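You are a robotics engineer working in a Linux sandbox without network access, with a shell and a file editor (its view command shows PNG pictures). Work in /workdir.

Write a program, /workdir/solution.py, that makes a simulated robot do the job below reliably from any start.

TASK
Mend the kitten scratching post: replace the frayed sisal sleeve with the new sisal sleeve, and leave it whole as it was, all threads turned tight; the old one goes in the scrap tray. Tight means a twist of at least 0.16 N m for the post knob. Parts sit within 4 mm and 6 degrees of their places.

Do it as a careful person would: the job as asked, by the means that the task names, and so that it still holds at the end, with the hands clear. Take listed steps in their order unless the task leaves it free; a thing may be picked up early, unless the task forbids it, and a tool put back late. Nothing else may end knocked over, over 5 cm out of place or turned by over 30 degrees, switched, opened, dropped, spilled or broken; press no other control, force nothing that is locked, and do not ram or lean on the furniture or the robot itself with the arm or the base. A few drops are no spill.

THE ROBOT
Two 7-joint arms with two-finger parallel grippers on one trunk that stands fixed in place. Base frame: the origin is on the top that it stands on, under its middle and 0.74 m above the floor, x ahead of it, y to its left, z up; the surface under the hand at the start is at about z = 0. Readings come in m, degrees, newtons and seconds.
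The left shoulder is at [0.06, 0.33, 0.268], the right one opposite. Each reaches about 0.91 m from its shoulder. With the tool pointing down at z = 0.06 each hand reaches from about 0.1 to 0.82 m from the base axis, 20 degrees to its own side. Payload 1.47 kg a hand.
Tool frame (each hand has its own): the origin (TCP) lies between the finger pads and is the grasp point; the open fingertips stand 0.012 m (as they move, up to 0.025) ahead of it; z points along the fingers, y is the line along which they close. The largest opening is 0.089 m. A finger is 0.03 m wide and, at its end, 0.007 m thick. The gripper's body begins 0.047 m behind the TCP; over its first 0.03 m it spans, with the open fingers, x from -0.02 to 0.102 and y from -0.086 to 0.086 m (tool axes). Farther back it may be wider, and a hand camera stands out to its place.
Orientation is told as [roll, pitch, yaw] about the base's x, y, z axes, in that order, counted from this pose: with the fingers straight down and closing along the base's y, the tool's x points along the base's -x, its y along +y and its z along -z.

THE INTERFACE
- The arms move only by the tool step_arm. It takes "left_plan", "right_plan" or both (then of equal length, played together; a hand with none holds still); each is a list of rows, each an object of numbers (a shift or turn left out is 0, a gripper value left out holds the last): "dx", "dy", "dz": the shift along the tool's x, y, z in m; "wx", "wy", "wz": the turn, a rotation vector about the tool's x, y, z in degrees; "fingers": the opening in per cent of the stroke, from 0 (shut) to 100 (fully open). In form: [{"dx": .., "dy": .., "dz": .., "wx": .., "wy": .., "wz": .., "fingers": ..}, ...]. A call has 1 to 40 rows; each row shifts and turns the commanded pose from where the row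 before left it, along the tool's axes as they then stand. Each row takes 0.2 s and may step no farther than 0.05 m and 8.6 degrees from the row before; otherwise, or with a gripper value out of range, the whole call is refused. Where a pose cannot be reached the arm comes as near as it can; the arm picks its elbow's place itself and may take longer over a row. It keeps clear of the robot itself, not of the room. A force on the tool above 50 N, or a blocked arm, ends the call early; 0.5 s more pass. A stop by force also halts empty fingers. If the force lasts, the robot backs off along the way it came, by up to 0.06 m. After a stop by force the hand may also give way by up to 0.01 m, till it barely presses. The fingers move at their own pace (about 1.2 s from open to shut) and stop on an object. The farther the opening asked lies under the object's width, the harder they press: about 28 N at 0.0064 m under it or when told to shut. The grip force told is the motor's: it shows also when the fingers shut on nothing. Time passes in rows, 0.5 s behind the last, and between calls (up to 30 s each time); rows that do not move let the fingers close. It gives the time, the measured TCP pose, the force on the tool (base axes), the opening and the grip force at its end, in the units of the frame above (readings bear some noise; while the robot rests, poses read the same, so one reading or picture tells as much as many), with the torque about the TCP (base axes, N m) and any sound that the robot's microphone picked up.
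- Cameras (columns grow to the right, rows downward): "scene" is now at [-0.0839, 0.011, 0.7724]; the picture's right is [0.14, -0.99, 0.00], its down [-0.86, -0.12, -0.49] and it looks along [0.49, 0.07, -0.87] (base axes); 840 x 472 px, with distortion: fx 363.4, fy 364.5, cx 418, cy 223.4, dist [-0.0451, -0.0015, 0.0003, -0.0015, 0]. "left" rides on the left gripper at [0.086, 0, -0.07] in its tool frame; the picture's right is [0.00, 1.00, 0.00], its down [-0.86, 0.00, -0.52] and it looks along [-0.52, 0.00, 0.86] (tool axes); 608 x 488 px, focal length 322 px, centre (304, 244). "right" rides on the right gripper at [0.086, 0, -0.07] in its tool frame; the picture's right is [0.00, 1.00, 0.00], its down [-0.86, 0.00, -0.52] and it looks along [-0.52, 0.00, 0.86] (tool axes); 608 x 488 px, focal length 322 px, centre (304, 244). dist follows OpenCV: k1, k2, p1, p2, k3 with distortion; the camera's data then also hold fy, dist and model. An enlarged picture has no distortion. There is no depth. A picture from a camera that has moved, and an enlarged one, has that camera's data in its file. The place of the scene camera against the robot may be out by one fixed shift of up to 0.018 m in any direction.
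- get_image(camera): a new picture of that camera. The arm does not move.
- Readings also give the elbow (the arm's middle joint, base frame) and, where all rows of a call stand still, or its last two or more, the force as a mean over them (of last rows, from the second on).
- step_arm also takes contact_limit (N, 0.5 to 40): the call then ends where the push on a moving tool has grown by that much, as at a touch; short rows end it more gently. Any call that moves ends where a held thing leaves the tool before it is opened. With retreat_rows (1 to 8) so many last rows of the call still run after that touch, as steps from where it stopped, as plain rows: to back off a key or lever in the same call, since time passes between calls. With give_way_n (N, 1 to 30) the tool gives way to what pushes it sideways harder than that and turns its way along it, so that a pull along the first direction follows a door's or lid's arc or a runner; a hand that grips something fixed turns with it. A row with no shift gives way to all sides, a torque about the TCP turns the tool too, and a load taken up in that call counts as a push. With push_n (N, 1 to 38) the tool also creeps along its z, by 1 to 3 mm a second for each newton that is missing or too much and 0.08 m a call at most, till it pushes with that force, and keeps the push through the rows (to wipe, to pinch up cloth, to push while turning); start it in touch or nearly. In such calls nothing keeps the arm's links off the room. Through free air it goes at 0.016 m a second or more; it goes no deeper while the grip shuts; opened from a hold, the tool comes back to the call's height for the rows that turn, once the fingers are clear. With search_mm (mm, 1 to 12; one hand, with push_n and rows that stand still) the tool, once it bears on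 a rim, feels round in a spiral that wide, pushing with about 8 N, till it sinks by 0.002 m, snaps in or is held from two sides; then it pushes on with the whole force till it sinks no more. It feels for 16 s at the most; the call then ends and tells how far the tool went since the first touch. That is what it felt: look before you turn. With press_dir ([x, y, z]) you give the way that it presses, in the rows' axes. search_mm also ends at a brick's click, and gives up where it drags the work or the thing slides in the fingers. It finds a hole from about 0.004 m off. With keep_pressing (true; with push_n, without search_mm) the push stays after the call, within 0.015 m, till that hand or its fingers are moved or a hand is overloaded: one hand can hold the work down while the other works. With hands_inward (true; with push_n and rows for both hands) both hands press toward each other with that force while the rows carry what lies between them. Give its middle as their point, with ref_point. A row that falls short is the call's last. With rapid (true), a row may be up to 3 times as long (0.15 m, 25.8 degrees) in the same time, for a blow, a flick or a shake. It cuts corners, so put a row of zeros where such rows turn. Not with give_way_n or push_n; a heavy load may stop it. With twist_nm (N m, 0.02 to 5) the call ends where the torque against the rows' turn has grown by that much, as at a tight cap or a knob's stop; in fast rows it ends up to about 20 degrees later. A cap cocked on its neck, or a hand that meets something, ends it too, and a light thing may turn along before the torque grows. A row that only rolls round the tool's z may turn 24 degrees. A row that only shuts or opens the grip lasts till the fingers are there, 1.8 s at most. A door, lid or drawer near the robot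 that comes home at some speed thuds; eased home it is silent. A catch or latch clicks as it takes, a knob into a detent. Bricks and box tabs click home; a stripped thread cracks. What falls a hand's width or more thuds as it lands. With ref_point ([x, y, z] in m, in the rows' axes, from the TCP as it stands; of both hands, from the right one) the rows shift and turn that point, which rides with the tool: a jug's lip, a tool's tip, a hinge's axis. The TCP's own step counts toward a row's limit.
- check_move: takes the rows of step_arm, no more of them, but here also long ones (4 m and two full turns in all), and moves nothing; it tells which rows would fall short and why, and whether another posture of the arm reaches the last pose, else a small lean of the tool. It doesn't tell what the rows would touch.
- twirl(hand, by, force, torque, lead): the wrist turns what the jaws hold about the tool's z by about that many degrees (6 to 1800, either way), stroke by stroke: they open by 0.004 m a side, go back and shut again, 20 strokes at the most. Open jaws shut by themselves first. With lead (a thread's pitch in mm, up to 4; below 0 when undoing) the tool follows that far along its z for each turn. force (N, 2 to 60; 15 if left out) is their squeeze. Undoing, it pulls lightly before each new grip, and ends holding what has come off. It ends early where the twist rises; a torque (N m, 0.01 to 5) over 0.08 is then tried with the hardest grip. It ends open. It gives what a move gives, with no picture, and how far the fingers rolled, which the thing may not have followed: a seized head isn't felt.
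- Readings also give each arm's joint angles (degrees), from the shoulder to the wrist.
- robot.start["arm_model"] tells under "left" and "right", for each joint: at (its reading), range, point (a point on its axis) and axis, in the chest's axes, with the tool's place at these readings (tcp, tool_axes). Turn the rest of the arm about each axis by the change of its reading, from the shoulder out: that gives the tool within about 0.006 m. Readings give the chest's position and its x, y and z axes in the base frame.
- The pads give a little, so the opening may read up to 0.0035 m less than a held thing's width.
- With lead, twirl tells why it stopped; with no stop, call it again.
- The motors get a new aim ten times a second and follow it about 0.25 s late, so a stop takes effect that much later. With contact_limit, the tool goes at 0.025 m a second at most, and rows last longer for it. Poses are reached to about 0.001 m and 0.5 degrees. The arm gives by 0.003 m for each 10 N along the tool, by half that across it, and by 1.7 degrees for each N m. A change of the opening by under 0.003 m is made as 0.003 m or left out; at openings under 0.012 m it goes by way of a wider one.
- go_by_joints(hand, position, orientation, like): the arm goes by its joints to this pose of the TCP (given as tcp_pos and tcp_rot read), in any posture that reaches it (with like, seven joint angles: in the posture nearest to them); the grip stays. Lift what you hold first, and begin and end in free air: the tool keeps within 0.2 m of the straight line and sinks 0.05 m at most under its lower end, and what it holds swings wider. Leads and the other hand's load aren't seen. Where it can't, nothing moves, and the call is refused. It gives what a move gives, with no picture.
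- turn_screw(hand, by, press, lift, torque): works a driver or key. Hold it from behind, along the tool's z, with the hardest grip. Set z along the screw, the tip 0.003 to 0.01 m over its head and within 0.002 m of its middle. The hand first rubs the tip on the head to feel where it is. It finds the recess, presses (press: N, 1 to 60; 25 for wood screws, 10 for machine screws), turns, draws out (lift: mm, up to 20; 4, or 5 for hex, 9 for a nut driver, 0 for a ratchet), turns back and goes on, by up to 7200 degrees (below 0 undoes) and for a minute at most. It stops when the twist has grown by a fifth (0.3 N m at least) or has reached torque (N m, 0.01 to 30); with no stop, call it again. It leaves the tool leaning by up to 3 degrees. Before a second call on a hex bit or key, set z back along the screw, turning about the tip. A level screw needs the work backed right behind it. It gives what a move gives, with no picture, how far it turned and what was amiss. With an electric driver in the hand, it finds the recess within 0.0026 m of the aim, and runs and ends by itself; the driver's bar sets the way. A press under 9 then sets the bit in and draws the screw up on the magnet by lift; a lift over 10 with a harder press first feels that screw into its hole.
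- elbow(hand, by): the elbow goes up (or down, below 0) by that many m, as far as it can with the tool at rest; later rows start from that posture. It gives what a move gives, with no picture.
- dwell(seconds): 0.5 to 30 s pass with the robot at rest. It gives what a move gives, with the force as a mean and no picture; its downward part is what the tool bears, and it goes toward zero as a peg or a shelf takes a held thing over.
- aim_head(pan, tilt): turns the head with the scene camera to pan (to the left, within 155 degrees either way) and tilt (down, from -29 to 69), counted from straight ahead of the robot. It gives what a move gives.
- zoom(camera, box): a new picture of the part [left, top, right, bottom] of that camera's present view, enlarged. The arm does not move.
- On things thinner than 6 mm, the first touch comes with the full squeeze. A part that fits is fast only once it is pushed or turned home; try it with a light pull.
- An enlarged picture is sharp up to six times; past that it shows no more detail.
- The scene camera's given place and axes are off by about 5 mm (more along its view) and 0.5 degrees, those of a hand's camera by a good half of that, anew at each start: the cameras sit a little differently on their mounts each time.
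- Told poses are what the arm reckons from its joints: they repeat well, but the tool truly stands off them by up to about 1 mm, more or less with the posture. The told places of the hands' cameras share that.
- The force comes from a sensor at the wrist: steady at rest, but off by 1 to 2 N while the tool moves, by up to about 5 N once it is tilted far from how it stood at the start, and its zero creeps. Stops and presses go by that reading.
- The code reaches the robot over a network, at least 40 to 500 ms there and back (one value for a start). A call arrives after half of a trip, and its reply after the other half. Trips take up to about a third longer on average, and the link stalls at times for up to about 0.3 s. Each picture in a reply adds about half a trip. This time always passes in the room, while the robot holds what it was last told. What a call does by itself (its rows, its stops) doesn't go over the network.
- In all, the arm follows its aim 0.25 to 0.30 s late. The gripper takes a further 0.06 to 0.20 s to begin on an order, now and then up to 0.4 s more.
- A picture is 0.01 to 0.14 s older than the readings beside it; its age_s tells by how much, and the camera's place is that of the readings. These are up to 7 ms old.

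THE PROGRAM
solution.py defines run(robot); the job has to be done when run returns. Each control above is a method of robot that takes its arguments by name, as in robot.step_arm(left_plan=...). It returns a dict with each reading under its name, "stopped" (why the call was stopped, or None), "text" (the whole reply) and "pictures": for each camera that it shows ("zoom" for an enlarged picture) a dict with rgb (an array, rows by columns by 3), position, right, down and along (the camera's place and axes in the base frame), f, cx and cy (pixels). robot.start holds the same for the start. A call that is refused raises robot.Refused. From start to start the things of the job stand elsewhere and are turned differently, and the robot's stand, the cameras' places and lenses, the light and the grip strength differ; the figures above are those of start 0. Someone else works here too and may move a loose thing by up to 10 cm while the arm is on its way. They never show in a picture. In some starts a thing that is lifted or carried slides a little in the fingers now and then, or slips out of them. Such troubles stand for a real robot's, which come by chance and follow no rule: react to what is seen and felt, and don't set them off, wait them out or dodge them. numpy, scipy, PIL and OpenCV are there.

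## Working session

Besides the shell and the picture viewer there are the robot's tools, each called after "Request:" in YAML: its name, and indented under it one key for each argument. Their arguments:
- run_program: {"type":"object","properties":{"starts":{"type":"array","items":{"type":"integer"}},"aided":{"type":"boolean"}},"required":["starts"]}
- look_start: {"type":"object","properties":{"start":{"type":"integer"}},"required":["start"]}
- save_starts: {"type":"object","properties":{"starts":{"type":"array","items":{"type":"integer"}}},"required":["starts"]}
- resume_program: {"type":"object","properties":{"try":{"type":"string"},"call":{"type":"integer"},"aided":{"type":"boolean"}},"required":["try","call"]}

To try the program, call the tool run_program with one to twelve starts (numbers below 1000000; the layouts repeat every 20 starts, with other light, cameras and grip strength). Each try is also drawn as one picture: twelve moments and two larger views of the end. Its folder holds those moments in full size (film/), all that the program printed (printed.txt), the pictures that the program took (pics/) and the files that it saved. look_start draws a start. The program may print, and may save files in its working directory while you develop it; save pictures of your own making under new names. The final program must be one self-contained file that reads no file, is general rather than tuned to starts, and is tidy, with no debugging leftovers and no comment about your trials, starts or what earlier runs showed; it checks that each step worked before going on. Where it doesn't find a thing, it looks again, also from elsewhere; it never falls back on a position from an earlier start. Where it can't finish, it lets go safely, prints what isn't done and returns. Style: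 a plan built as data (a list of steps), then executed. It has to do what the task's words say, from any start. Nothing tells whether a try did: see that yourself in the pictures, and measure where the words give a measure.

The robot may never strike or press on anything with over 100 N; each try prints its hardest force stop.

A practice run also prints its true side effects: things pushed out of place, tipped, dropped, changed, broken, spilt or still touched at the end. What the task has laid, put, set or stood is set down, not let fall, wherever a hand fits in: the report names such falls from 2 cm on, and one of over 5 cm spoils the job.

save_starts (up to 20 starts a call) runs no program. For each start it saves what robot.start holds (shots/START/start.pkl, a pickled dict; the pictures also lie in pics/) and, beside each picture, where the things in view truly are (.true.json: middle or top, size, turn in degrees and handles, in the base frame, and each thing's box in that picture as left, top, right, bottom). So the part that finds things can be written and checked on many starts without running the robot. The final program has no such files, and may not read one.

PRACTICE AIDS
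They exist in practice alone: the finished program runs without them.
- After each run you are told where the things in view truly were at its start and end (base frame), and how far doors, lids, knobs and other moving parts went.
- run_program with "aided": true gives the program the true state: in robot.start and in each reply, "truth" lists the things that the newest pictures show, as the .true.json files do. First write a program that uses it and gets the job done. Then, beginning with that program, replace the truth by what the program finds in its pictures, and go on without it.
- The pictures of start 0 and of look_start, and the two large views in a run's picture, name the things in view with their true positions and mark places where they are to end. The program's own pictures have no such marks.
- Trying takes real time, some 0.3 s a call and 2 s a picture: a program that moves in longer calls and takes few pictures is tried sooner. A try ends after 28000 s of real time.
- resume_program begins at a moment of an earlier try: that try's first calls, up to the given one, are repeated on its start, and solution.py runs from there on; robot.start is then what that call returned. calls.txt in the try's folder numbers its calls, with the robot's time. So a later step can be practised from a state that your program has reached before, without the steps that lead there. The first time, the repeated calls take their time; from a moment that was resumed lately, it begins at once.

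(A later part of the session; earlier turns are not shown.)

```bash
cd /workdir && cat src/3_vision.py
```

```text
# --------------------------------------------------------------------------------------------- vision

RANDOM = np.random.default_rng(0)
FINE, FINEST = 0.0013, 0.0006    # how closely outlines are held against edges
UNMOVED = Place(np.zeros(3), np.eye(3))
NO_BALLS = np.zeros((0, 4))


def nudge(numbers):
    """A place made of a shift and a rotation vector."""
    return Place(numbers[..., :3], Rotation.from_rotvec(numbers[..., 3:], degrees=True).as_matrix())


def sample(image, pixels):
    """The image's values at rows of pixel positions; zero outside it."""
    return cv2.remap(image, np.clip(pixels, -9, 2000).astype(np.float32), None, cv2.INTER_LINEAR)


class View:
    """A picture with its camera, its edges and colours, and what stands in its way."""

    def __init__(self, name, picture, eyes):
        self.name, self.eyes = name, eyes
        self.robot_balls = np.vstack([arm.body() for arm in eyes.arms])
        self.told = Place(np.array(picture["position"]), np.column_stack([picture[key] for key in ("right", "down", "along")]))
        self.focal = np.array([picture["f"], picture.get("fy") or picture["f"]])
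        self.middle = np.array([picture["cx"], picture["cy"]]) - 0.5
        rgb = np.asarray(picture["rgb"], np.float32)
        if picture.get("dist") is not None:
            lens = np.vstack([np.column_stack([np.diag(self.focal), self.middle]), [0, 0, 1]])
            maps = cv2.initUndistortRectifyMap(lens, np.array(picture["dist"], float), None, lens, rgb.shape[1::-1], cv2.CV_32F)
            rgb = cv2.remap(rgb, *maps, cv2.INTER_LINEAR, borderMode=cv2.BORDER_REPLICATE)
        red, green, blue = np.moveaxis(np.log(rgb + 10), 2, 0)
        self.tones = np.dstack([(red + green + blue) / 3, red - green, blue - green])
        self.edge_maps = {}
        self.hide(NO_BALLS)

    @property
    def camera(self):
        return self.told @ self.eyes.mounts.get(self.name, UNMOVED)

    def project(self, points):
        """Pixel positions and depths."""
        camera = self.camera
        local = (points - camera.centre) @ camera.axes
        return self.middle + self.focal * local[..., :2] / np.maximum(local[..., 2:], 1e-4), local[..., 2]

    def hide(self, balls):
        """Take all that lies behind the robot or these balls as unseen."""
        balls = np.vstack([self.robot_balls, balls])
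        self.depth = np.full(self.tones.shape[:2], 9.0, np.float32)
        rims, depths = self.project(ball_rims(balls[:, :3], balls[:, 3], self.camera.centre))
        for index in np.argsort(-depths.mean(1)):
            if depths[index].min() > 0.005:
                cv2.fillConvexPoly(self.depth, np.round(rims[index]).astype(np.int32), float(depths[index].mean()))

    def sees(self, pixels, depths):
        return sample(self.depth, np.round(pixels)) > np.maximum(depths, 0.01)

    def edge_map(self, level):
        """At 1 / 2 ** level of the size: on edges, a unit vector at twice the angle of their normal."""
        if level not in self.edge_maps:
            tones = self.tones * np.float32([1.0, 1.5, 1.0])
            for _ in range(level):
                tones = cv2.pyrDown(tones)
            tones = cv2.GaussianBlur(tones, (0, 0), 0.5 if level else 1.0)
            across, down = (cv2.Sobel(tones, -1, *order, scale=1 / 8) for order in ((1, 0), (0, 1)))
            power = (across ** 2 + down ** 2).sum(2)
            doubled = np.dstack([(across ** 2 - down ** 2).sum(2), 2 * (across * down).sum(2)])
            self.edge_maps[level] = doubled / (cv2.dilate(power, np.ones((3, 3)), iterations=2) + 0.025 ** 2)[..., None]
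        return self.edge_maps[level]

    def edges_at(self, pixels, depths, tolerance):
        """The edges at rows of pixel positions, in a picture whose pixels span about the tolerance."""
        level = int(np.clip(np.round(np.log2(self.focal[0] * tolerance / max(np.median(depths[0]), 0.05))), 0, 3))
        return sample(self.edge_map(level), pixels / 2 ** level)

    def edges_along(self, lines, tolerance):
        """For each segment of these lines: how well an edge follows it (-1 to 1), whether it is in view, and its
        direction as a complex number of twice the angle."""
        pixels, depths = self.project(lines)
        middles, directions = (pixels[:, 1:] + pixels[:, :-1]) / 2, (unit(np.diff(pixels, axis=1)) @ [1, 1j]) ** 2
        edges = self.edges_at(middles, depths.T, tolerance)
        fits = -edges[..., 0] * directions.real - edges[..., 1] * directions.imag
        return fits, self.sees(middles, depths[:, 1:]), directions

    def tones_at(self, points):
        """For rows of points, the tones shown there and whether they are in view."""
        pixels, depths = self.project(points)
        return sample(self.tones, pixels), self.sees(pixels, depths)

    def colour_at(self, points, colour):
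        """For rows of points, how well the colour is shown there (0 to 1) and whether they are in view."""
        (tones, shows), (low, high) = self.tones_at(points), np.float32(colour).T + self.eyes.casts.get(self.name, 0)
        return np.clip(0.5 + np.minimum(tones - low, high - tones).min(2) / 0.1, 0, 1), shows


def ring(radius, z, angles):
    """Points on a circle round the z axis."""
    return np.stack(np.broadcast_arrays(*np.moveaxis(radius * heading(angles), -1, 0), z), -1)


def ball_rims(centres, radii, eye, count=32):
    """The circles along which balls are seen against their background."""
    sight, radii = centres - eye, np.asarray(radii)[..., None]
    share = np.minimum((radii / norm(sight)[..., None]) ** 2, 1)
    across = unit(np.cross(sight, [0.6, 0.8, 0.1]))
    plane = np.stack([across, np.cross(unit(sight), across)], -2) * (radii * np.sqrt(1 - share))[..., None]
    return (centres - share * sight)[..., None, :] + heading(np.linspace(0, 360, count + 1)) @ plane


def barrel_outline(part, places, eye):
    """The rim and the bore of a round body's near end, and the line round its flanks and far end."""
    sight = eye - places.centre
    along = (sight * places.axis).sum(1, keepdims=True)
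    axis, out = places.axis * np.sign(along), sight - along * places.axis
    facing = Place(places.centre, np.stack([unit(out), np.cross(axis, unit(out)), axis], -1))
    widest = max(part.radius, part.width / 2)
    flank = np.degrees(np.arccos(widest / np.maximum(norm(out), widest)))[:, None]
    end, angles = part.height / 2 - part.bevel, np.linspace(-180, 180, 21)
    end_shows = np.clip(8 * (abs(along) - end) / norm(sight)[:, None], 0, 1)
    side = np.linspace(end, -end, 2 + int(part.height / 0.012))[:-1]
    far = ring(widest, np.r_[side, [-end] * 9, side[::-1]], flank * np.r_[0 * side - 1, np.linspace(-1, 1, 9), 0 * side + 1])
    return [(facing.points(ring(part.radius, end, angles)), np.maximum(end_shows, abs(angles[1:] - 9) < flank)),
            (facing.points(ring(part.bore, end, angles)), end_shows * (part.bore > 0)),
            (facing.points(far), flank / 90)]


def toy_outline(places, eye):
    """The lines of the toy arm's hub and balls, and the edges of the bar between them."""
    lines = barrel_outline(TOY, places, eye)
    lines += [(ball_rims(ball, BALL.radius, eye), 1.0) for ball in np.moveaxis(places.points(TOY_BALLS), 1, 0)]
    sight = ((eye - places.centre)[:, None] @ places.axes)[:, 0, 1:]
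    for y, z in grid([TOY_BAR_WIDTH / 2, -TOY_BAR_WIDTH / 2], [TOY.height / 2, -TOY.height / 2]):
        along = np.linspace(-0.052, 0.052, 15)
        shows = (sight * [y, z] > 0).any(1, keepdims=True) * (abs(along[1:] + along[:-1]) > 2 * TOY.radius)
        lines.append((places.points(grid(along, [y], [z])), 1.0 * shows))
    return lines


def slab_points(slab, plan):
    """The points on the slab's upper face over these points of its ground plan."""
    if slab is LEAFLET:
        up = (plan[:, 1:] / slab.half[1] + 1) / 2
        return np.hstack([plan[:, :1], up * [LEAFLET_RIDGE, 0] + (up - 1) * [slab.half[1], slab.top - LEAFLET_HEM]])
    return np.insert(plan, 2, 0, 1)


def slab_outline(slab, places, eye):
    """The line round a slab's upper face and, for those on the board, the one round its base."""
    quarter, bend = np.divmod(np.arange(14), 3)
    bends = np.sign(heading(90 * quarter + 45)) * np.subtract(slab.half, slab.corner) + slab.corner * heading(90 * quarter + 45 * bend)
    plan = np.vstack([np.linspace(bends[i], bends[i + 1], 10 if bend[i] == 2 else 1, endpoint=False) for i in range(13)])
    top = places.points(slab_points(slab, plan))
    normal, sight = unit(np.cross(top[:, 12] - top[:, 0], top[:, 24] - top[:, 0])), unit(eye - top[:, 1:])
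    lines = [(top, np.clip(2 * (normal[:, None] * sight).sum(2), 0, 1))]
    if slab in (FOOT, TRAY):
        outward = unit(np.cross(np.diff(top, axis=1), [0, 0, 1]))
        lines.append((top - [0, 0, slab.top - BOARD.top], np.clip(4 * (outward * sight).sum(2), 0, 1)))
    return lines


def outline(thing, places, eye):
    """Lines along which the thing shows edges to the eye, for each of these places, with their weights."""
    if isinstance(thing, Slab):
        return slab_outline(thing, places, eye)
    if thing is BALL:
        return [(ball_rims(places.centre, BALL.radius, eye), 1.0)]
    return toy_outline(places, eye) if thing is TOY else barrel_outline(thing, places, eye)


def skin(thing):
    """Points of the thing, in its own axes, at which its colour shows from any side."""
    if isinstance(thing, Slab):
        return slab_points(thing, (np.arange(0.5, 24)[:, None] * [1 / 24, 0.382] % 1 - 0.5) * 1.9 * thing.half)
    if thing in (TOY, BALL):
        centres = TOY_BALLS if thing is TOY else np.zeros((1, 3))
        return np.vstack(centres[:, None] + 0.75 * BALL.radius * np.vstack([np.eye(3), -np.eye(3)]))
    return ring(0.75 * thing.radius, np.linspace(-0.9, 0.9, 12) * (thing.height / 2 - thing.bevel), np.arange(12) * 150)


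def cover(thing):
    """Balls, in the thing's own axes, behind which nothing can be seen."""
    if thing is LEAFLET:
        return np.insert(slab_points(thing, grid(np.linspace(-0.9, 0.9, 11), np.linspace(-0.85, 0.85, 8)) * thing.half), 3, 0.028, 1)
    return part_balls(thing) - [0, 0, 0, 0.002] if isinstance(thing, Part) else NO_BALLS


def matcher(thing, views):
    """A measure of how well the views show the thing at given places: about 0.5 where it is, about 0 elsewhere."""
    marks = skin(thing)
    beside = slab_points(LEAFLET, np.vstack([grid([-1.12, 1.12], [-0.9, -0.5]), grid(np.linspace(-0.9, 0.9, 6), [-1.2])])
                         * LEAFLET.half)
    bar = grid([-0.044, -0.032, 0.032, 0.044], [0], [0])

    def colour_share(points):
        fits, shows = np.concatenate([view.colour_at(points, thing.colour) for view in views], 2)
        return (shows * fits).sum(1) / (shows.sum(1) + 0.3)

    def outline_score(places, tolerance):
        scores = witnesses = 0
        for view in views:
            followed = seen = whole = followed_way = seen_way = 0
            for line, weight in outline(thing, places, view.camera.centre):
                fits, shows, directions = view.edges_along(line, tolerance)
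                whole, shown = whole + np.broadcast_to(weight, shows.shape).sum(1), weight * shows
                seen, seen_way = seen + shown.sum(1), seen_way + (shown * directions).sum(1)
                followed, followed_way = followed + (shown * fits).sum(1), followed_way + (shown * fits * directions).sum(1)
            one_sided = 0.85 * abs(followed_way - seen_way * followed / (seen + 1)) * isinstance(thing, Part)
            enough = np.maximum(32, 0.6 * whole)
            scores = scores + (followed - one_sided) / (np.maximum(seen, enough) + 4)
            witnesses = witnesses + np.minimum(seen / enough, 1)
        return scores / np.maximum(witnesses, min(1 + len(views), 4) / 2)

    def measure(places, tolerance):
        coloured, scores = colour_share(places.points(marks)), np.zeros(len(places.z))
        if thing is LEAFLET:
            coloured *= 1 - colour_share(places.points(beside))
        if thing is TOY:
            coloured *= np.minimum(1.4 - colour_share(places.points(bar)), 1)
        if (coloured > 0.3).any():
            scores[coloured > 0.3] = outline_score(places[coloured > 0.3], tolerance)
        return (scores + 0.2) * coloured - 0.2

    return measure


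def tracker(part, first_place, first_view, view):
    """A measure of how well, at given places, the view repeats the pattern that the part first showed: 1 at best."""
    angles, shares = np.arange(1200) * 137.5, np.linspace(-0.5, 0.5, 1200)
    on_end, ends = np.arange(1200) % 2 * (part.height < part.width), np.sign(shares) * part.height / 2
    points = np.where(on_end[:, None], ring(part.radius * abs(2 * shares[:, None]) ** 0.5, ends, angles),
                      ring(part.radius - 0.001, shares * part.height, angles))
    normals = points * np.where(on_end[:, None], [0, 0, 1], [1, 1, 0])
    eye = (first_place.inverse() @ first_view.camera).centre
    points = points[(normals * (eye - points)).sum(1) > 0]
    if part is TOY:
        points = np.vstack([points, *ball_rims(TOY_BALLS, [BALL.radius] * 2, eye, 100)])
    pixels, depths = first_view.project(first_place[None].points(points))

    def measure(places, tolerance):
        pattern = first_view.edges_at(pixels, depths, tolerance) * first_view.sees(pixels, depths)[..., None]
        edges = view.edges_at(view.project(places.points(points))[0], depths, tolerance)
        return (edges * pattern).sum((1, 2)) / ((pattern ** 2).sum() + 1)

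    return measure


def novelty(before, after):
    """A measure, for rows of points, of how two views from one place differ there: 1 all, -1 not at all, 0 unseen."""
    difference = cv2.GaussianBlur(after.tones - before.tones, (0, 0), 1.0)
    change = np.clip(norm(difference - np.median(difference, (0, 1))) / 0.035 - 2, -1, 1)

    def measure(points):
        pixels, depths = after.project(points)
        return (sample(change, pixels) * after.sees(pixels, depths)).mean(1)

    return measure


def knob_as_seen(place, view):
    """The knob's place, turned over if need be: the end with the dark hole is its underside."""
    facing = unit(view.camera.centre - place.centre) @ place.axis
    circles = [ring(radius, np.sign(facing) * KNOB.height / 2, np.arange(0, 360, 30)) for radius in (0.0015, 0.008)]
    middle, round_it = np.median(sample(view.tones, view.project(place.points(np.array(circles)))[0])[..., 0], 1)
    print('  hole %.2f facing %.2f' % (round_it - middle, facing))  # DEV
    if abs(facing) > 0.35 and (round_it - middle > 0.25) == (facing > 0):
        return place @ Place.at((0, 0), 0, roll=180)
    return place


def moved(place, numbers, axes=np.eye(3)):
    """The place shifted, and turned about its centre, by rows of six numbers that count along these axes."""
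    change = nudge(numbers)
    return Place(place.centre + change.centre @ axes.T, axes @ change.axes @ axes.T @ place.axes)


def refine(measure, place, freedom, axes=np.eye(3), finest=FINE):
    """The best place near this one and its score, by drawing ever closer lots. Freedom is their first spread."""
    mean, factor = np.zeros(6), np.eye(6)
    for tolerance in [*np.geomspace(1.5 * np.median(freedom[:3]), finest, 6), *[finest] * np.count_nonzero(freedom)]:
        lots = mean + np.vstack([0 * mean, RANDOM.standard_normal((200, 6)) @ factor.T])
        scores = measure(moved(place, lots * freedom, axes), tolerance) - 0.002 * lots ** 2 @ np.sign(freedom)
        best, weights = lots[np.argsort(-scores)[:25]], np.linspace(1, 0.1, 25) ** 2
        mean = np.average(best, 0, weights)
        factor = np.linalg.cholesky(np.cov(best.T, aweights=weights) + 0.1 * factor @ factor.T)
    place = moved(place, mean * freedom, axes)
    return place, measure(place[None], finest)[0]


def best_of(finds):
    """Of pairs of a place and its score, the one that scores highest."""
    return max(finds, key=lambda find: find[1], default=(None, -1.0))


def rate(measure, places, *arguments):
    """The measure at many places."""
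    return np.concatenate([[], *(measure(places[i:i + 2000], *arguments) for i in range(0, len(places.z), 2000))])


def locate(measure, guesses, freedom, axes=np.eye(3), finest=FINE):
    """The best place that grows from the most promising of these guesses, and its score."""
    spread, count, finds = np.median(freedom[:3]), len(guesses.z), []
    guesses = guesses[np.repeat(np.argsort(-rate(measure, guesses, 1.5 * spread))[:30 + count // 50], 30)]
    guesses = moved(guesses, RANDOM.standard_normal((len(guesses.z), 6)) * freedom, axes)
    scores = rate(measure, guesses, max(0.7 * spread, finest))
    while len(finds) < min(3 + count // 10000, 8) and scores.max() > -1:
        guess = guesses[np.argmax(scores)]
        finds.append(refine(measure, guess, np.multiply(freedom, 0.6), axes, finest))
        scores[(norm(guesses.centre - guess.centre) < 3 * spread) & (guesses.axis @ guess.axis > 0.9)] = -1
    return best_of(finds)


def around(place, reach, turns=(0,), step=0.005):
    """Guesses on the level of a place."""
    shifts = np.linspace(-reach, reach, 1 + 2 * round(reach / step))
    return moved(place, grid(shifts, shifts, [0], [0], [0], turns))


class Eyes:
    """The cameras, how each sits off its told place, and the cast of its colours."""

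    def __init__(self, link, arms):
        self.link, self.arms, self.mounts, self.casts = link, arms, {}, {}
        self.glances = cycle(np.add(link.now["head pan, tilt"], [(0, -7), (0, 0), (25, -5), (-25, -5)]).tolist())
        self.wide = None

    def view(self, call, camera, **arguments):
        picture, = self.link.call(call, camera=camera, **arguments)["pictures"].values()
        return View(camera, picture, self)

    def hand(self, arm):
        return self.view("get_image", arm.side)

    def scene(self):
        self.wide = self.view("get_image", "scene")
        return self.wide

    def glance(self):
        """A picture from the scene camera, each time with the head turned another way."""
        pan, tilt = next(self.glances)
        self.link.call("aim_head", pan=pan, tilt=tilt)
        white = np.array([[*arm.shoulder, z] for arm in self.arms for z in np.linspace(0.05, 0.3, 30)])
        tones, _ = self.scene().tones_at(white[None])
        self.balance("scene", tones[tones[..., 0] > 0])
        return self.wide

    def balance(self, camera, tones):
        """Learn a camera's colour cast from the tones that it shows of a white or grey thing."""
        if len(tones) > 10:
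            self.casts[camera] = np.float32([0, *(np.median(tones[:, 1:], 0) - NEUTRAL)])
            print('  cast', camera, len(tones), self.casts[camera].round(2))  # DEV

    def closer(self, point, radius):
        """An enlarged picture from the scene camera."""
        pixel, depth = self.wide.project(point)
        size = np.array(self.wide.tones.shape[1::-1]) - 1
        half = min(self.wide.focal[0] * radius / max(depth, 0.1), size[1] / 2)
        pixel = np.clip(pixel, half, size - half)
        return self.view("zoom", "scene", box=[int(number) for number in (*(pixel - half), *(pixel + half))])

    def calibrate(self, post, sightings):
        """Find the post's place and the cameras' mounts that best agree with the sightings.

        A sighting is a view, a point in the post's axes, and where that view alone makes this point out to be.
        """
        names = sorted({view.name for view, _, _ in sightings})
        usual = np.ravel([[0.012 if name == "scene" else 0.004] * 3 + [0.3] * 3 for name in names])

        def unpack(numbers):
            place = Place.at(post.xy + 0.01 * numbers[:2], post.z, post.yaw + numbers[2])
            return place, dict(zip(names, map(nudge, (numbers[3:] * usual).reshape(-1, 6))))

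        def misfits(numbers):
            place, mounts = unpack(numbers)
            rows = [numbers[3:]]
            for view, point, seen in sightings:
                ought = ((view.told @ mounts[view.name]).inverse() @ place).points(point)[0]
                seen = view.camera.inverse().points(seen)[0]
                rows += [(ought / ought[2] - seen / seen[2])[:2] * view.focal / 0.7, [(norm(ought) / norm(seen) - 1) / 0.01]]
            return np.concatenate(rows)

        solved = least_squares(misfits, np.zeros(3 + len(usual)), loss="soft_l1")
        print('  calibrated', len(sightings), np.round(np.percentile(abs(solved.fun), [50, 85, 100]), 1), np.round(solved.x[3:] * usual, 4).tolist())  # DEV
        if np.percentile(abs(solved.fun), 85) > 4:
            raise Trouble("the pictures of the post disagree")
        post, mounts = unpack(solved.x)
        self.mounts.update(mounts)
        return post
```

```bash
cd /workdir && cat src/4_bench.py
```

```text
# ---------------------------------------------------------------------------------------------- bench

ON_LEVEL = (0.003, 0.003, 0, 0, 0, 3)
ANY_WAY = (0.003, 0.003, 0.005, 6, 6, 4)
IN_JAWS = (0.0007, 0, 0.0007, 0, 1.5, 0)
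LIKELY, SURE = 0.17, 0.3    # scores of a match
BETTER = 0.12               # by how much a match must beat the one at the expected place

# What to look for first, how far round (the toy arm, once that is found), in what steps and over what turn.
SURVEY = [(LEAFLET, 0.5, 0.02, 360), (TRAY, 0.5, 0.015, 180), (TOY, 0.4, 0.008, 180), (FOOT, 0.03, 0.006, 90),
          (BOARD, 0.06, 0.006, 180)]


def recheck(measure, place, guesses, freedom, axes=np.eye(3), finest=FINE):
    """The place, or one that grows from the guesses and scores clearly better; with its score."""
    score = measure(place[None], finest)[0]
    other, other_score = locate(measure, guesses, freedom, axes, finest)
    print('  recheck %.2f %.2f' % (score, other_score), *np.round(1000 * (other.centre - place.centre) @ axes, 1), '|', *np.round(Rotation.from_matrix(other.axes @ place.axes.T).as_rotvec(degrees=True) @ axes, 1))  # DEV
    return (other, other_score) if other_score > max(score + BETTER, LIKELY) else (place, score)


def sunk(part, places):
    """How deep the part would be in the table."""
    lowest = places.z - half_height(part, places.axis)
    if part is TOY:
        lowest = np.minimum(lowest, places.points(TOY_BALLS)[..., 2].min(-1) - BALL.radius)
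    return np.maximum(-lowest - 0.002, 0)


class Bench:
    """What is known of where things are, and the looking that keeps it true."""

    def __init__(self, link, arms):
        self.arms, self.eyes = arms, Eyes(link, arms)
        self.places = {}
        self.last_seen = {}     # x and y of the parts whose place is not known
        self.doubts = []        # places at which a part was sought in vain
        self.overhang = 0.0     # how far over the stud a lost part may stand
        self.toy_turn = 0.0     # of the toy arm against the foot, as found
        self.as_found = None    # the scene camera's view before the work

    # ---- knowing

    @property
    def stack(self):
        """The parts that are on the rod."""
        return [thing for thing, place in self.places.items()
                if isinstance(thing, Part) and norm(place.xy - self.places[FOOT].xy) < ROD_RADIUS]

    def seat(self, part):
        foot = self.places[FOOT]
        return Place.at(foot.xy, part.seat + part.height / 2, foot.yaw + self.toy_turn * (part is TOY))

    def note(self, part, place):
        self.places[part] = place

    def shift(self, slab, place):
        """Note a slab's new place; the foot takes along what is on its rod."""
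        change = place @ self.places[slab].inverse()
        for part in self.stack * (slab is FOOT):
            self.note(part, change @ self.places[part])
        self.note(slab, place)

    def forget(self, part):
        place = self.places.pop(part)
        self.last_seen[part] = place.xy
        return place

    def doubt(self, part):
        self.doubts.append(self.places[part])
        return self.forget(part)

    def lose(self, part, xy):
        """Note where a part has left the fingers. Over the post, it may have caught on the stud."""
        self.last_seen[part] = xy
        self.overhang = part.height if norm(xy - self.places[FOOT].xy) < 0.06 else 0.0

    def in_tray(self, part):
        tray = self.places[TRAY]
        return part in self.places and outside(self.places[part].centre, [block(tray.xy, 0, TRAY.half, tray.yaw)])[0] < 0

    def lies_in_tray(self, part):
        """Whether the part rests on the tray's floor."""
        return self.in_tray(part) and self.places[part].z < TRAY_FLOOR + part.width / 2 + 0.006

    @property
    def toy_askew(self):
        """How far the toy arm is turned from the way it was found."""
        return abs(wrap(self.places[TOY].yaw - self.seat(TOY).yaw, 180)) if TOY in self.stack else 90.0

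    @property
    def table(self):
        """The least and the greatest x and y of what stands on the table."""
        standing = np.vstack([corners(slab, self.places[slab])[:, :2] for slab in (BOARD, LEAFLET)]
                             + [arm.shoulder for arm in self.arms])
        return standing.min(0), standing.max(0)

    def blocks(self, spare=0.0):
        """All obstacles: the robot's mast and arm bases, the rod, the things, and any furniture beside the table.

        Tall ones are grown by spare.
        """
        blocks = [block((0, 0), 0.12, radius=0.06), block((-0.1, 0), 0.9, (0.09, 0.005), radius=0.03)]
        blocks += [block(arm.shoulder, 0.33, radius=0.075) for arm in self.arms]
        if BOARD in self.places:
            (_, right), (_, left) = self.table
            blocks += [block((0, y), 0.2, (2.0, 0.5)) for y in (right - 0.76, left + 0.76)]
            blocks.append(block(self.places[FOOT].xy, STUD_TOP + self.overhang, radius=ROD_RADIUS + self.overhang / 4))
        blocks = np.array(blocks + [each for thing, place in self.places.items() for each in blocks_of(thing, place)])
        blocks[:, -2] += spare * np.minimum(blocks[:, -1] / 0.1, 1) ** 2
        return blocks

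    def free_spots(self, part):
        """Rows [x, y, yaw, drawback] at which the part has room on the bare table.

        The best ones are near the post and away from the open ends of the tent-shaped leaflet.
        """
        (low, high), post = np.add(self.table, [[0.14, 0], [0, 0]]), self.places[FOOT].xy
        spots = grid(np.arange(low[0], high[0], 0.007), np.arange(low[1], high[1], 0.015), np.arange(0, 360, 30))
        balls, blocks = part_balls(part), self.blocks()
        centres = Place.at(spots[:, :2], 0.0, spots[:, 2]).points(balls[:, :3])[..., :2]
        gaps = outside(centres, blocks) - balls[:, 3, None]
        room, elbow_room = gaps.min((1, 2)), gaps[..., blocks[:, -1] > 0.12].min((1, 2))
        open_ends = self.places[LEAFLET].points(np.outer([1, -1], [LEAFLET.half[0], 0, 0]))[:, :2]
        wants = [0.015 - room, 0.08 - elbow_room, 0.22 - norm(spots[:, None, :2] - open_ends).min(1)]
        spots = np.column_stack([spots, norm(spots[:, :2] - post) + [5, 2, 1.5] @ np.maximum(wants, 0)])
        left = (room > 0.003) & (elbow_room > 0.05) & ((centres >= low) & (centres <= high)).all((1, 2))
        left &= norm(spots[:, :2] - self.last_seen.get(part, post)) > 0.07
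        chosen = []
        while len(chosen) < 14 and left.any():
            apart = norm(spots[:, :2] - spots[left][np.argmin(spots[left, 3]), :2])
            chosen.append(spots[left & (apart == 0)])
            left &= apart > 0.07
        if not chosen:
            raise Trouble(f"there is no room for the {part.name}")
        return np.vstack(chosen)

    def floor(self, points):
        """The height of what a loose part would lie on at these points."""
        low, cell = points.reshape(-1, 2).min(0), 0.003
        index = np.round((points - low) / cell).astype(int)
        cells = low + cell * np.stack(np.indices(index.reshape(-1, 2).max(0) + 1), -1)
        tray = self.places[TRAY]
        blocks = [blocks_of(thing, place) for thing, place in self.places.items() if thing is not LEAFLET]
        blocks = np.vstack([*blocks, block(tray.xy, TRAY_FLOOR, TRAY.half, tray.yaw)])
        blocks = blocks[blocks[:, -1] < 0.07]
        return ((outside(cells, blocks) < 0) * blocks[:, -1]).max(-1)[index[..., 0], index[..., 1]]

    def support(self, xy, way, length):
        """The heights and slopes at which straight things of these lengths and headings lie on the floor."""
        steps = length[:, None] * np.linspace(0.03, 0.47, 8 if length.max() > 0.1 else 4)
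        ahead, behind = self.floor(xy[:, None] + np.multiply.outer([1, -1], steps[..., None] * heading(way)[:, None]))
        height, slope = np.full(len(xy), -1.0), np.zeros(len(xy))
        for i, j in np.ndindex(steps.shape[1], steps.shape[1]):
            pitch = (ahead[:, i] - behind[:, j]) / (steps[:, i] + steps[:, j])
            middle = behind[:, j] + pitch * steps[:, j]
            height, slope = np.where(middle > height, [middle, pitch], [height, slope])
        return height, slope

    def resting_places(self, part, middle, reach):
        """Guesses at how the part has come to rest: flat or on its side, and leaning where the ground steps."""
        (low, high), shifts = np.add(self.table, [[-0.04, -0.17], [0.12, 0.17]]), np.arange(-reach, reach, 0.008)
        middle, long = np.clip(middle, low, high), part is TOY or part.height > 0.1
        rolls = (0, TOY_ON_SIDE, -TOY_ON_SIDE) if part is TOY else (0, 90)
        spots = grid(middle[0] + shifts, middle[1] + shifts, np.arange(0, 180, 9 if long else 20), rolls)
        xy = spots[:, :2]
        spots = spots[(norm(xy - middle) < reach) & (norm(xy) > 0.06) & ((xy > low) & (xy < high)).all(1)]
        xy, yaw, roll = spots[:, :2], spots[:, 2], spots[:, 3]
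        length, thickness = np.where(roll, [[part.height], [part.width]], [[part.width], [part.height]])
        height, slope = self.support(xy, yaw + 90, np.maximum(length, TOY_LENGTH * (part is TOY)))
        ground = Place.at(xy, height + np.hypot(1, slope) * thickness / 2, yaw, np.degrees(np.arctan(slope)))
        places = ground @ Place.at((0, 0), 0, 90 * (part is TOY), roll)
        return places[(height < 0.06) & (abs(slope) < 1.5) & ((places.tilt > 1) | (yaw == 0) | (part is TOY))]

    def leaning_places(self, part, changed):
        """Guesses, drawn by lot, at how the part leans on something at the places that look changed."""
        (low, high), marks = np.add(self.table, [[-0.04, -0.1], [0.05, 0.1]]), skin(part)
        cells = grid(*map(np.arange, low, high, [0.008] * 2), np.arange(0.012, 0.05 + part.height / 2, 0.008))
        cells = Place.at(cells[:, :2], cells[:, 2])
        core = np.vstack([np.eye(3), -np.eye(3)]) * min(part.height, part.width) * 0.4
        cells = cells[np.argsort(-rate(lambda places: changed(places.points(core)), cells))[:8000]]
        turns = Rotation.from_quat(RANDOM.standard_normal((80 * len(cells.z), 4)))
        lots = Place(np.repeat(cells.centre, 80, 0), turns.as_matrix())
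        lots = lots[abs(lots.z - half_height(part, lots.axis) - 0.02) < 0.025]
        return lots[np.argsort(-rate(lambda places: changed(places.points(marks)), lots))[:30000]]

    def places_on_rod(self, part):
        """Guesses at how the part has slid down the rod, and at how it has caught aslant on the stud."""
        xy, turns = self.places[FOOT].xy, np.arange(0, 180, 9) if part is TOY else [0]
        top = max([FOOT.top] + [other.seat + other.height for other in self.stack])
        height, turn = grid(np.linspace(KNOB.seat, STUD_TOP, 5) if part is KNOB else [top], turns).T
        level = Place.at(xy, height + part.height / 2, turn)
        side, tilt, turn = grid(np.arange(0, 360, 30), [10, 20, 32], turns).T
        return level, Place.at(xy, ROD_TOP - 0.005, side, tilt) @ Place.at((0, 0), part.height / 2, turn - side)

    def lookouts(self, part):
        """Places from over which to look for the part."""
        post = self.places[FOOT].xy
        near = self.last_seen.get(part, post) + 0.06 * heading([90, 270])
        return np.clip(np.vstack([near, post + 0.22 * heading([90, 270, 0, 180])]), self.table[0] + [0.12, 0], self.table[1])

    # ---- looking

    def hide(self, views, spared, load=NO_BALLS):
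        """Mark in these views what a hand's load and the known things, but for the spared ones, hide."""
        balls = [place.balls(cover(thing)) for thing, place in self.places.items() if thing not in spared]
        if FOOT in self.places and KNOB not in spared:
            balls.append(self.places[FOOT].balls(grid([0], [0], np.arange(0, ROD_TOP - FOOT.top, 0.01), [ROD_RADIUS])))
        for view in views:
            view.hide(np.vstack([load, *balls]))

    def matcher(self, thing, views, within=None, load=NO_BALLS):
        """The thing's matcher in these views, without what is hidden and the places that other parts take up."""
        self.hide(views, (thing, within), load)
        match = matcher(thing, views)
        cores = np.vstack([NO_BALLS] + [place.balls(np.minimum(part_balls(part), [1, 1, 1, min(part.height, part.width) / 2]))
                                        for part, place in self.places.items()
                                        if isinstance(part, Part) and isinstance(thing, Part) and part not in (thing, within)])
        return lambda places, tolerance: match(places, tolerance) - (norm(places.centre[:, None] - cores[:, :3]) < cores[:, 3]).any(1)

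    def survey(self, view):
        """Find the things of the job, save the new sleeve, in this view."""
        self.places, self.as_found = {}, view
        for thing, reach, step, period in SURVEY:
            xy = self.places[TOY].xy if TOY in self.places else (reach, 0.0)
            middle = Place.at(xy, TOY.seat + TOY.height / 2 if thing is TOY else thing.top)
            guesses = around(middle, reach, np.arange(0, period, 6), step)
            place, score = locate(self.matcher(thing, [view]), guesses, (step / 2, step / 2, 0, 0, 0, 3))
            print('  survey', thing.name, np.round(place.xy, 3), round(place.yaw, 1), round(score, 2))  # DEV
            if score < LIKELY / 2:
                raise Trouble(f"the {thing.name} is not in sight")
            self.note(thing, place)
        self.toy_turn = wrap(self.places[TOY].yaw - self.places[FOOT].yaw)
        for part in (OLD, OAK, BRUSH, TOY, KNOB):
            self.note(part, self.seat(part))

    def calibrate(self, views):
        """Learn the post's exact place, and how the cameras sit, from the toy arm's balls and the foot."""
        toy, foot, sightings = self.places[TOY], self.places[FOOT], []
        for view in views:
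            marks = [(BALL, point) for point in TOY_BALLS]
            for thing, point in marks + [(FOOT, np.array([0, 0, foot.z - toy.z]))] * (view.name == "scene"):
                measure = self.matcher(thing, [view], within=TOY)
                rough = Place(toy.points(point)[0], foot.axes)
                sight, aside = np.linalg.svd((rough.centre - view.camera.centre)[None])[2].T, np.arange(-0.039, 0.04, 0.003)
                guesses = moved(rough, grid(aside[::4], aside, aside, [0], [0], [0]), sight)
                exact, score = locate(measure, guesses, (0.006, 0.002, 0.002, 0, 0, 0), sight, FINEST)
                if score > SURE:
                    sightings.append((view, point, exact.centre))
        cameras = [view.name for view, _, _ in sightings]
        if cameras.count("scene") < 2 or len(cameras) - cameras.count("scene") < 4:
            raise Trouble("the toy arm's balls do not show clearly")
        toy = self.eyes.calibrate(toy, sightings)
        self.shift(FOOT, Place.at(toy.xy, foot.z, toy.yaw - self.toy_turn))
        grey = self.places[FOOT][None].points(skin(FOOT))
        for arm in self.arms:
            shown = [view.tones_at(grey) for view in views if view.name == arm.side]
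            self.eyes.balance(arm.side, np.array([tone for tones, shows in shown for tone in tones[shows]]))
        for slab in (LEAFLET, TRAY, BOARD):
            self.note(slab, locate(self.matcher(slab, views), around(self.places[slab], 0.06, (-3, 0, 3)), ON_LEVEL)[0])
        foot, _ = refine(self.matcher(FOOT, views), self.places[FOOT], ON_LEVEL)
        self.toy_turn = wrap(toy.yaw - foot.yaw)
        self.shift(FOOT, Place.at(toy.xy, foot.z, foot.yaw))
        self.note(TOY, toy)

    def look_over(self, arm, load):
        """See whether the post, the tray or the leaflet has been moved."""
        views = [self.eyes.scene(), self.eyes.hand(arm)]
        for slab in (LEAFLET, TRAY, FOOT):
            known = self.places[slab]
            measures = [self.matcher(slab, [view], load=load) for view in views[:1 if slab is LEAFLET else 2]]
            staying = max(measure(known[None], FINE)[0] for measure in measures)
            guesses = around(known, 0.12, np.arange(-30, 31, 6), 0.008)
            place, score = best_of(locate(measure, guesses, ON_LEVEL) for measure in measures)
            print('  over', slab.name, '%.2f %.2f' % (staying, score), *np.round(1000 * (place.xy - known.xy), 1), round(wrap(place.yaw - known.yaw), 1), 'MOVED' * int(score > max(staying + BETTER, SURE) and norm(place.xy - known.xy) > .03 * norm(arm.aim.xy - known.xy)))  # DEV
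            unsure = 0.02 if slab is LEAFLET else 0.03 * norm(arm.aim.xy - known.xy)
            if score > max(staying + BETTER, SURE) and norm(place.xy - known.xy) > unsure:
                self.shift(slab, place)

    def settle(self, part, measure, guesses):
        """The part's place and its score. It rests as one of the guesses does, unless the ground is uneven."""
        place, score = locate(measure, guesses, ON_LEVEL)
        rim = (part.width / 2 + 0.003) * heading(np.arange(0, 360, 30))
        even = np.ptp(self.floor(place.balls(part_balls(part))[:, None, :2] + rim)) == 0
        if even and score > SURE and abs(wrap(place.tilt, 90)) < 1:
            return place, score
        pivot = Place.at((0, 0), TOY_BALLS[0, 2])
        rolled = place @ pivot @ Place.at((0, 0), 0, 0, np.arange(0, 360, 10 if part is TOY else 360)) @ pivot.inverse()
        return recheck(lambda places, tolerance: measure(places, tolerance) - 20 * sunk(part, places), place, rolled, ANY_WAY)

    def confirm(self, part, arm):
        """With the hand over the part, see where exactly that is by now; tells whether it is in sight."""
        known, view = self.forget(part), self.eyes.hand(arm)
        measure = self.matcher(part, [view])
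        turns = [0] if known.tilt < 1 and part is not TOY else np.arange(-24, 25, 8)
        place, score = self.settle(part, measure, around(known, 0.015, turns))
        if score < SURE + BETTER:
            other, other_score = self.settle(part, measure, self.resting_places(part, known.xy, 0.13))
            if other_score > max(score + BETTER, SURE):
                place, score = other, other_score
        print('  confirm', part.name, round(score, 2), np.round(place.centre, 4), round(place.tilt), round(place.yaw, 1))  # DEV
        self.note(part, knob_as_seen(place, view) if part is KNOB else place)
        if score < LIKELY:
            self.doubt(part)
        return part in self.places

    def stays(self, part, arm):
        """With the open fingers round the part, tell whether that is still in its place."""
        known = self.places[part]
        place, score = recheck(self.matcher(part, [self.eyes.hand(arm)]), known, around(known, 0.1), ON_LEVEL)
        if score > SURE and norm(np.cross(place.centre - known.centre, known.axis)) > 0.004:
            self.note(part, place)
        return self.places[part] is known

    def over_seat(self, part, arm):
        """How far over its seat a part on the rod is seen to be."""
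        seat = self.seat(part)
        guesses = Place.at(seat.xy, seat.z + np.arange(-0.003, 0.016, 0.001))
        place, score = locate(self.matcher(part, [self.eyes.hand(arm)]), guesses, (0.0002, 0.0002, 0.001, 0, 0, 0))
        print('  over seat', round(score, 2), np.round(1000 * (place.centre - seat.centre), 1))  # DEV
        return place.z - seat.z

    def slid(self, part, place):
        """A held sleeve's place, moved along its axis to where the scene camera sees it; its ribs all look alike."""
        guesses = moved(place, grid([0], [0], np.arange(-0.048, 0.02, 0.003), [0], [-8, 0, 8], [0]), place.axes)
        seen, score = locate(self.matcher(part, [self.eyes.closer(place.centre, 0.25)]), guesses,
                             (0.001, 0.002, 0.003, 0, 3, 0), place.axes)
        print('  slid %.2f' % score, *np.round(1000 * (place.inverse() @ seen).centre, 1))  # DEV
        return place @ Place.at((0, 0), (place.inverse() @ seen).z) if score > SURE else place

    def in_hand(self, part, grasp, first_sight, arm):
        """The held part's place in the tool frame. First_sight is its place and the view when the jaws had shut."""
        place = arm.tool @ grasp
        shifts = slides = np.arange(-0.012, 0.013, 0.0015)
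        if part in (OLD, NEW):
            place, slides = self.slid(part, place), shifts[abs(shifts) < 0.004]
        turns = np.arange(-9, 10, 3) if part is TOY else [0]
        guesses = moved(place, grid(shifts, [0], slides, [0], np.arange(-12, 13, 2), turns), place.axes)
        measure, freedom = tracker(part, *first_sight, self.eyes.hand(arm)), (*IN_JAWS[:5], 1.5 * (part is TOY))
        return arm.tool.inverse() @ recheck(measure, place, guesses, freedom, place.axes, FINEST)[0]

    def search(self, part, views, middle):
        """Look for the part on the rod and all round this middle; gives its likeliest place with its score.

        A part that has gone astray is likelier where the first view, the scene camera's, shows a change.
        """
        match, marks, astray = self.matcher(part, views), skin(part), part in self.last_seen
        changed = novelty(self.as_found, views[0])

        def measure(places, tolerance):
            doubts = sum((norm(places.centre - doubted.centre) < 0.02) & (abs(places.axis @ doubted.axis) > 0.9)
                         for doubted in self.doubts)
            off_rod = norm(places.xy - self.places[FOOT].xy) > 2 * ROD_RADIUS
            return match(places, tolerance) - BETTER * (doubts + astray * off_rod * (1 - changed(places.points(marks))))

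        level, aslant = self.places_on_rod(part)
        place, score = best_of([self.settle(part, measure, self.resting_places(part, middle, 0.4)),
                                locate(measure, level, np.multiply(ON_LEVEL, 0.4))])
        if astray:
            place, score = recheck(measure, place, aslant, ANY_WAY)
            place, score = recheck(measure, place, self.leaning_places(part, changed), np.multiply(ANY_WAY, 1.5))
        print('  search', part.name, round(score, 2), np.round(place.centre, 4), round(place.tilt), round(place.yaw, 1))  # DEV
        return place, score
```

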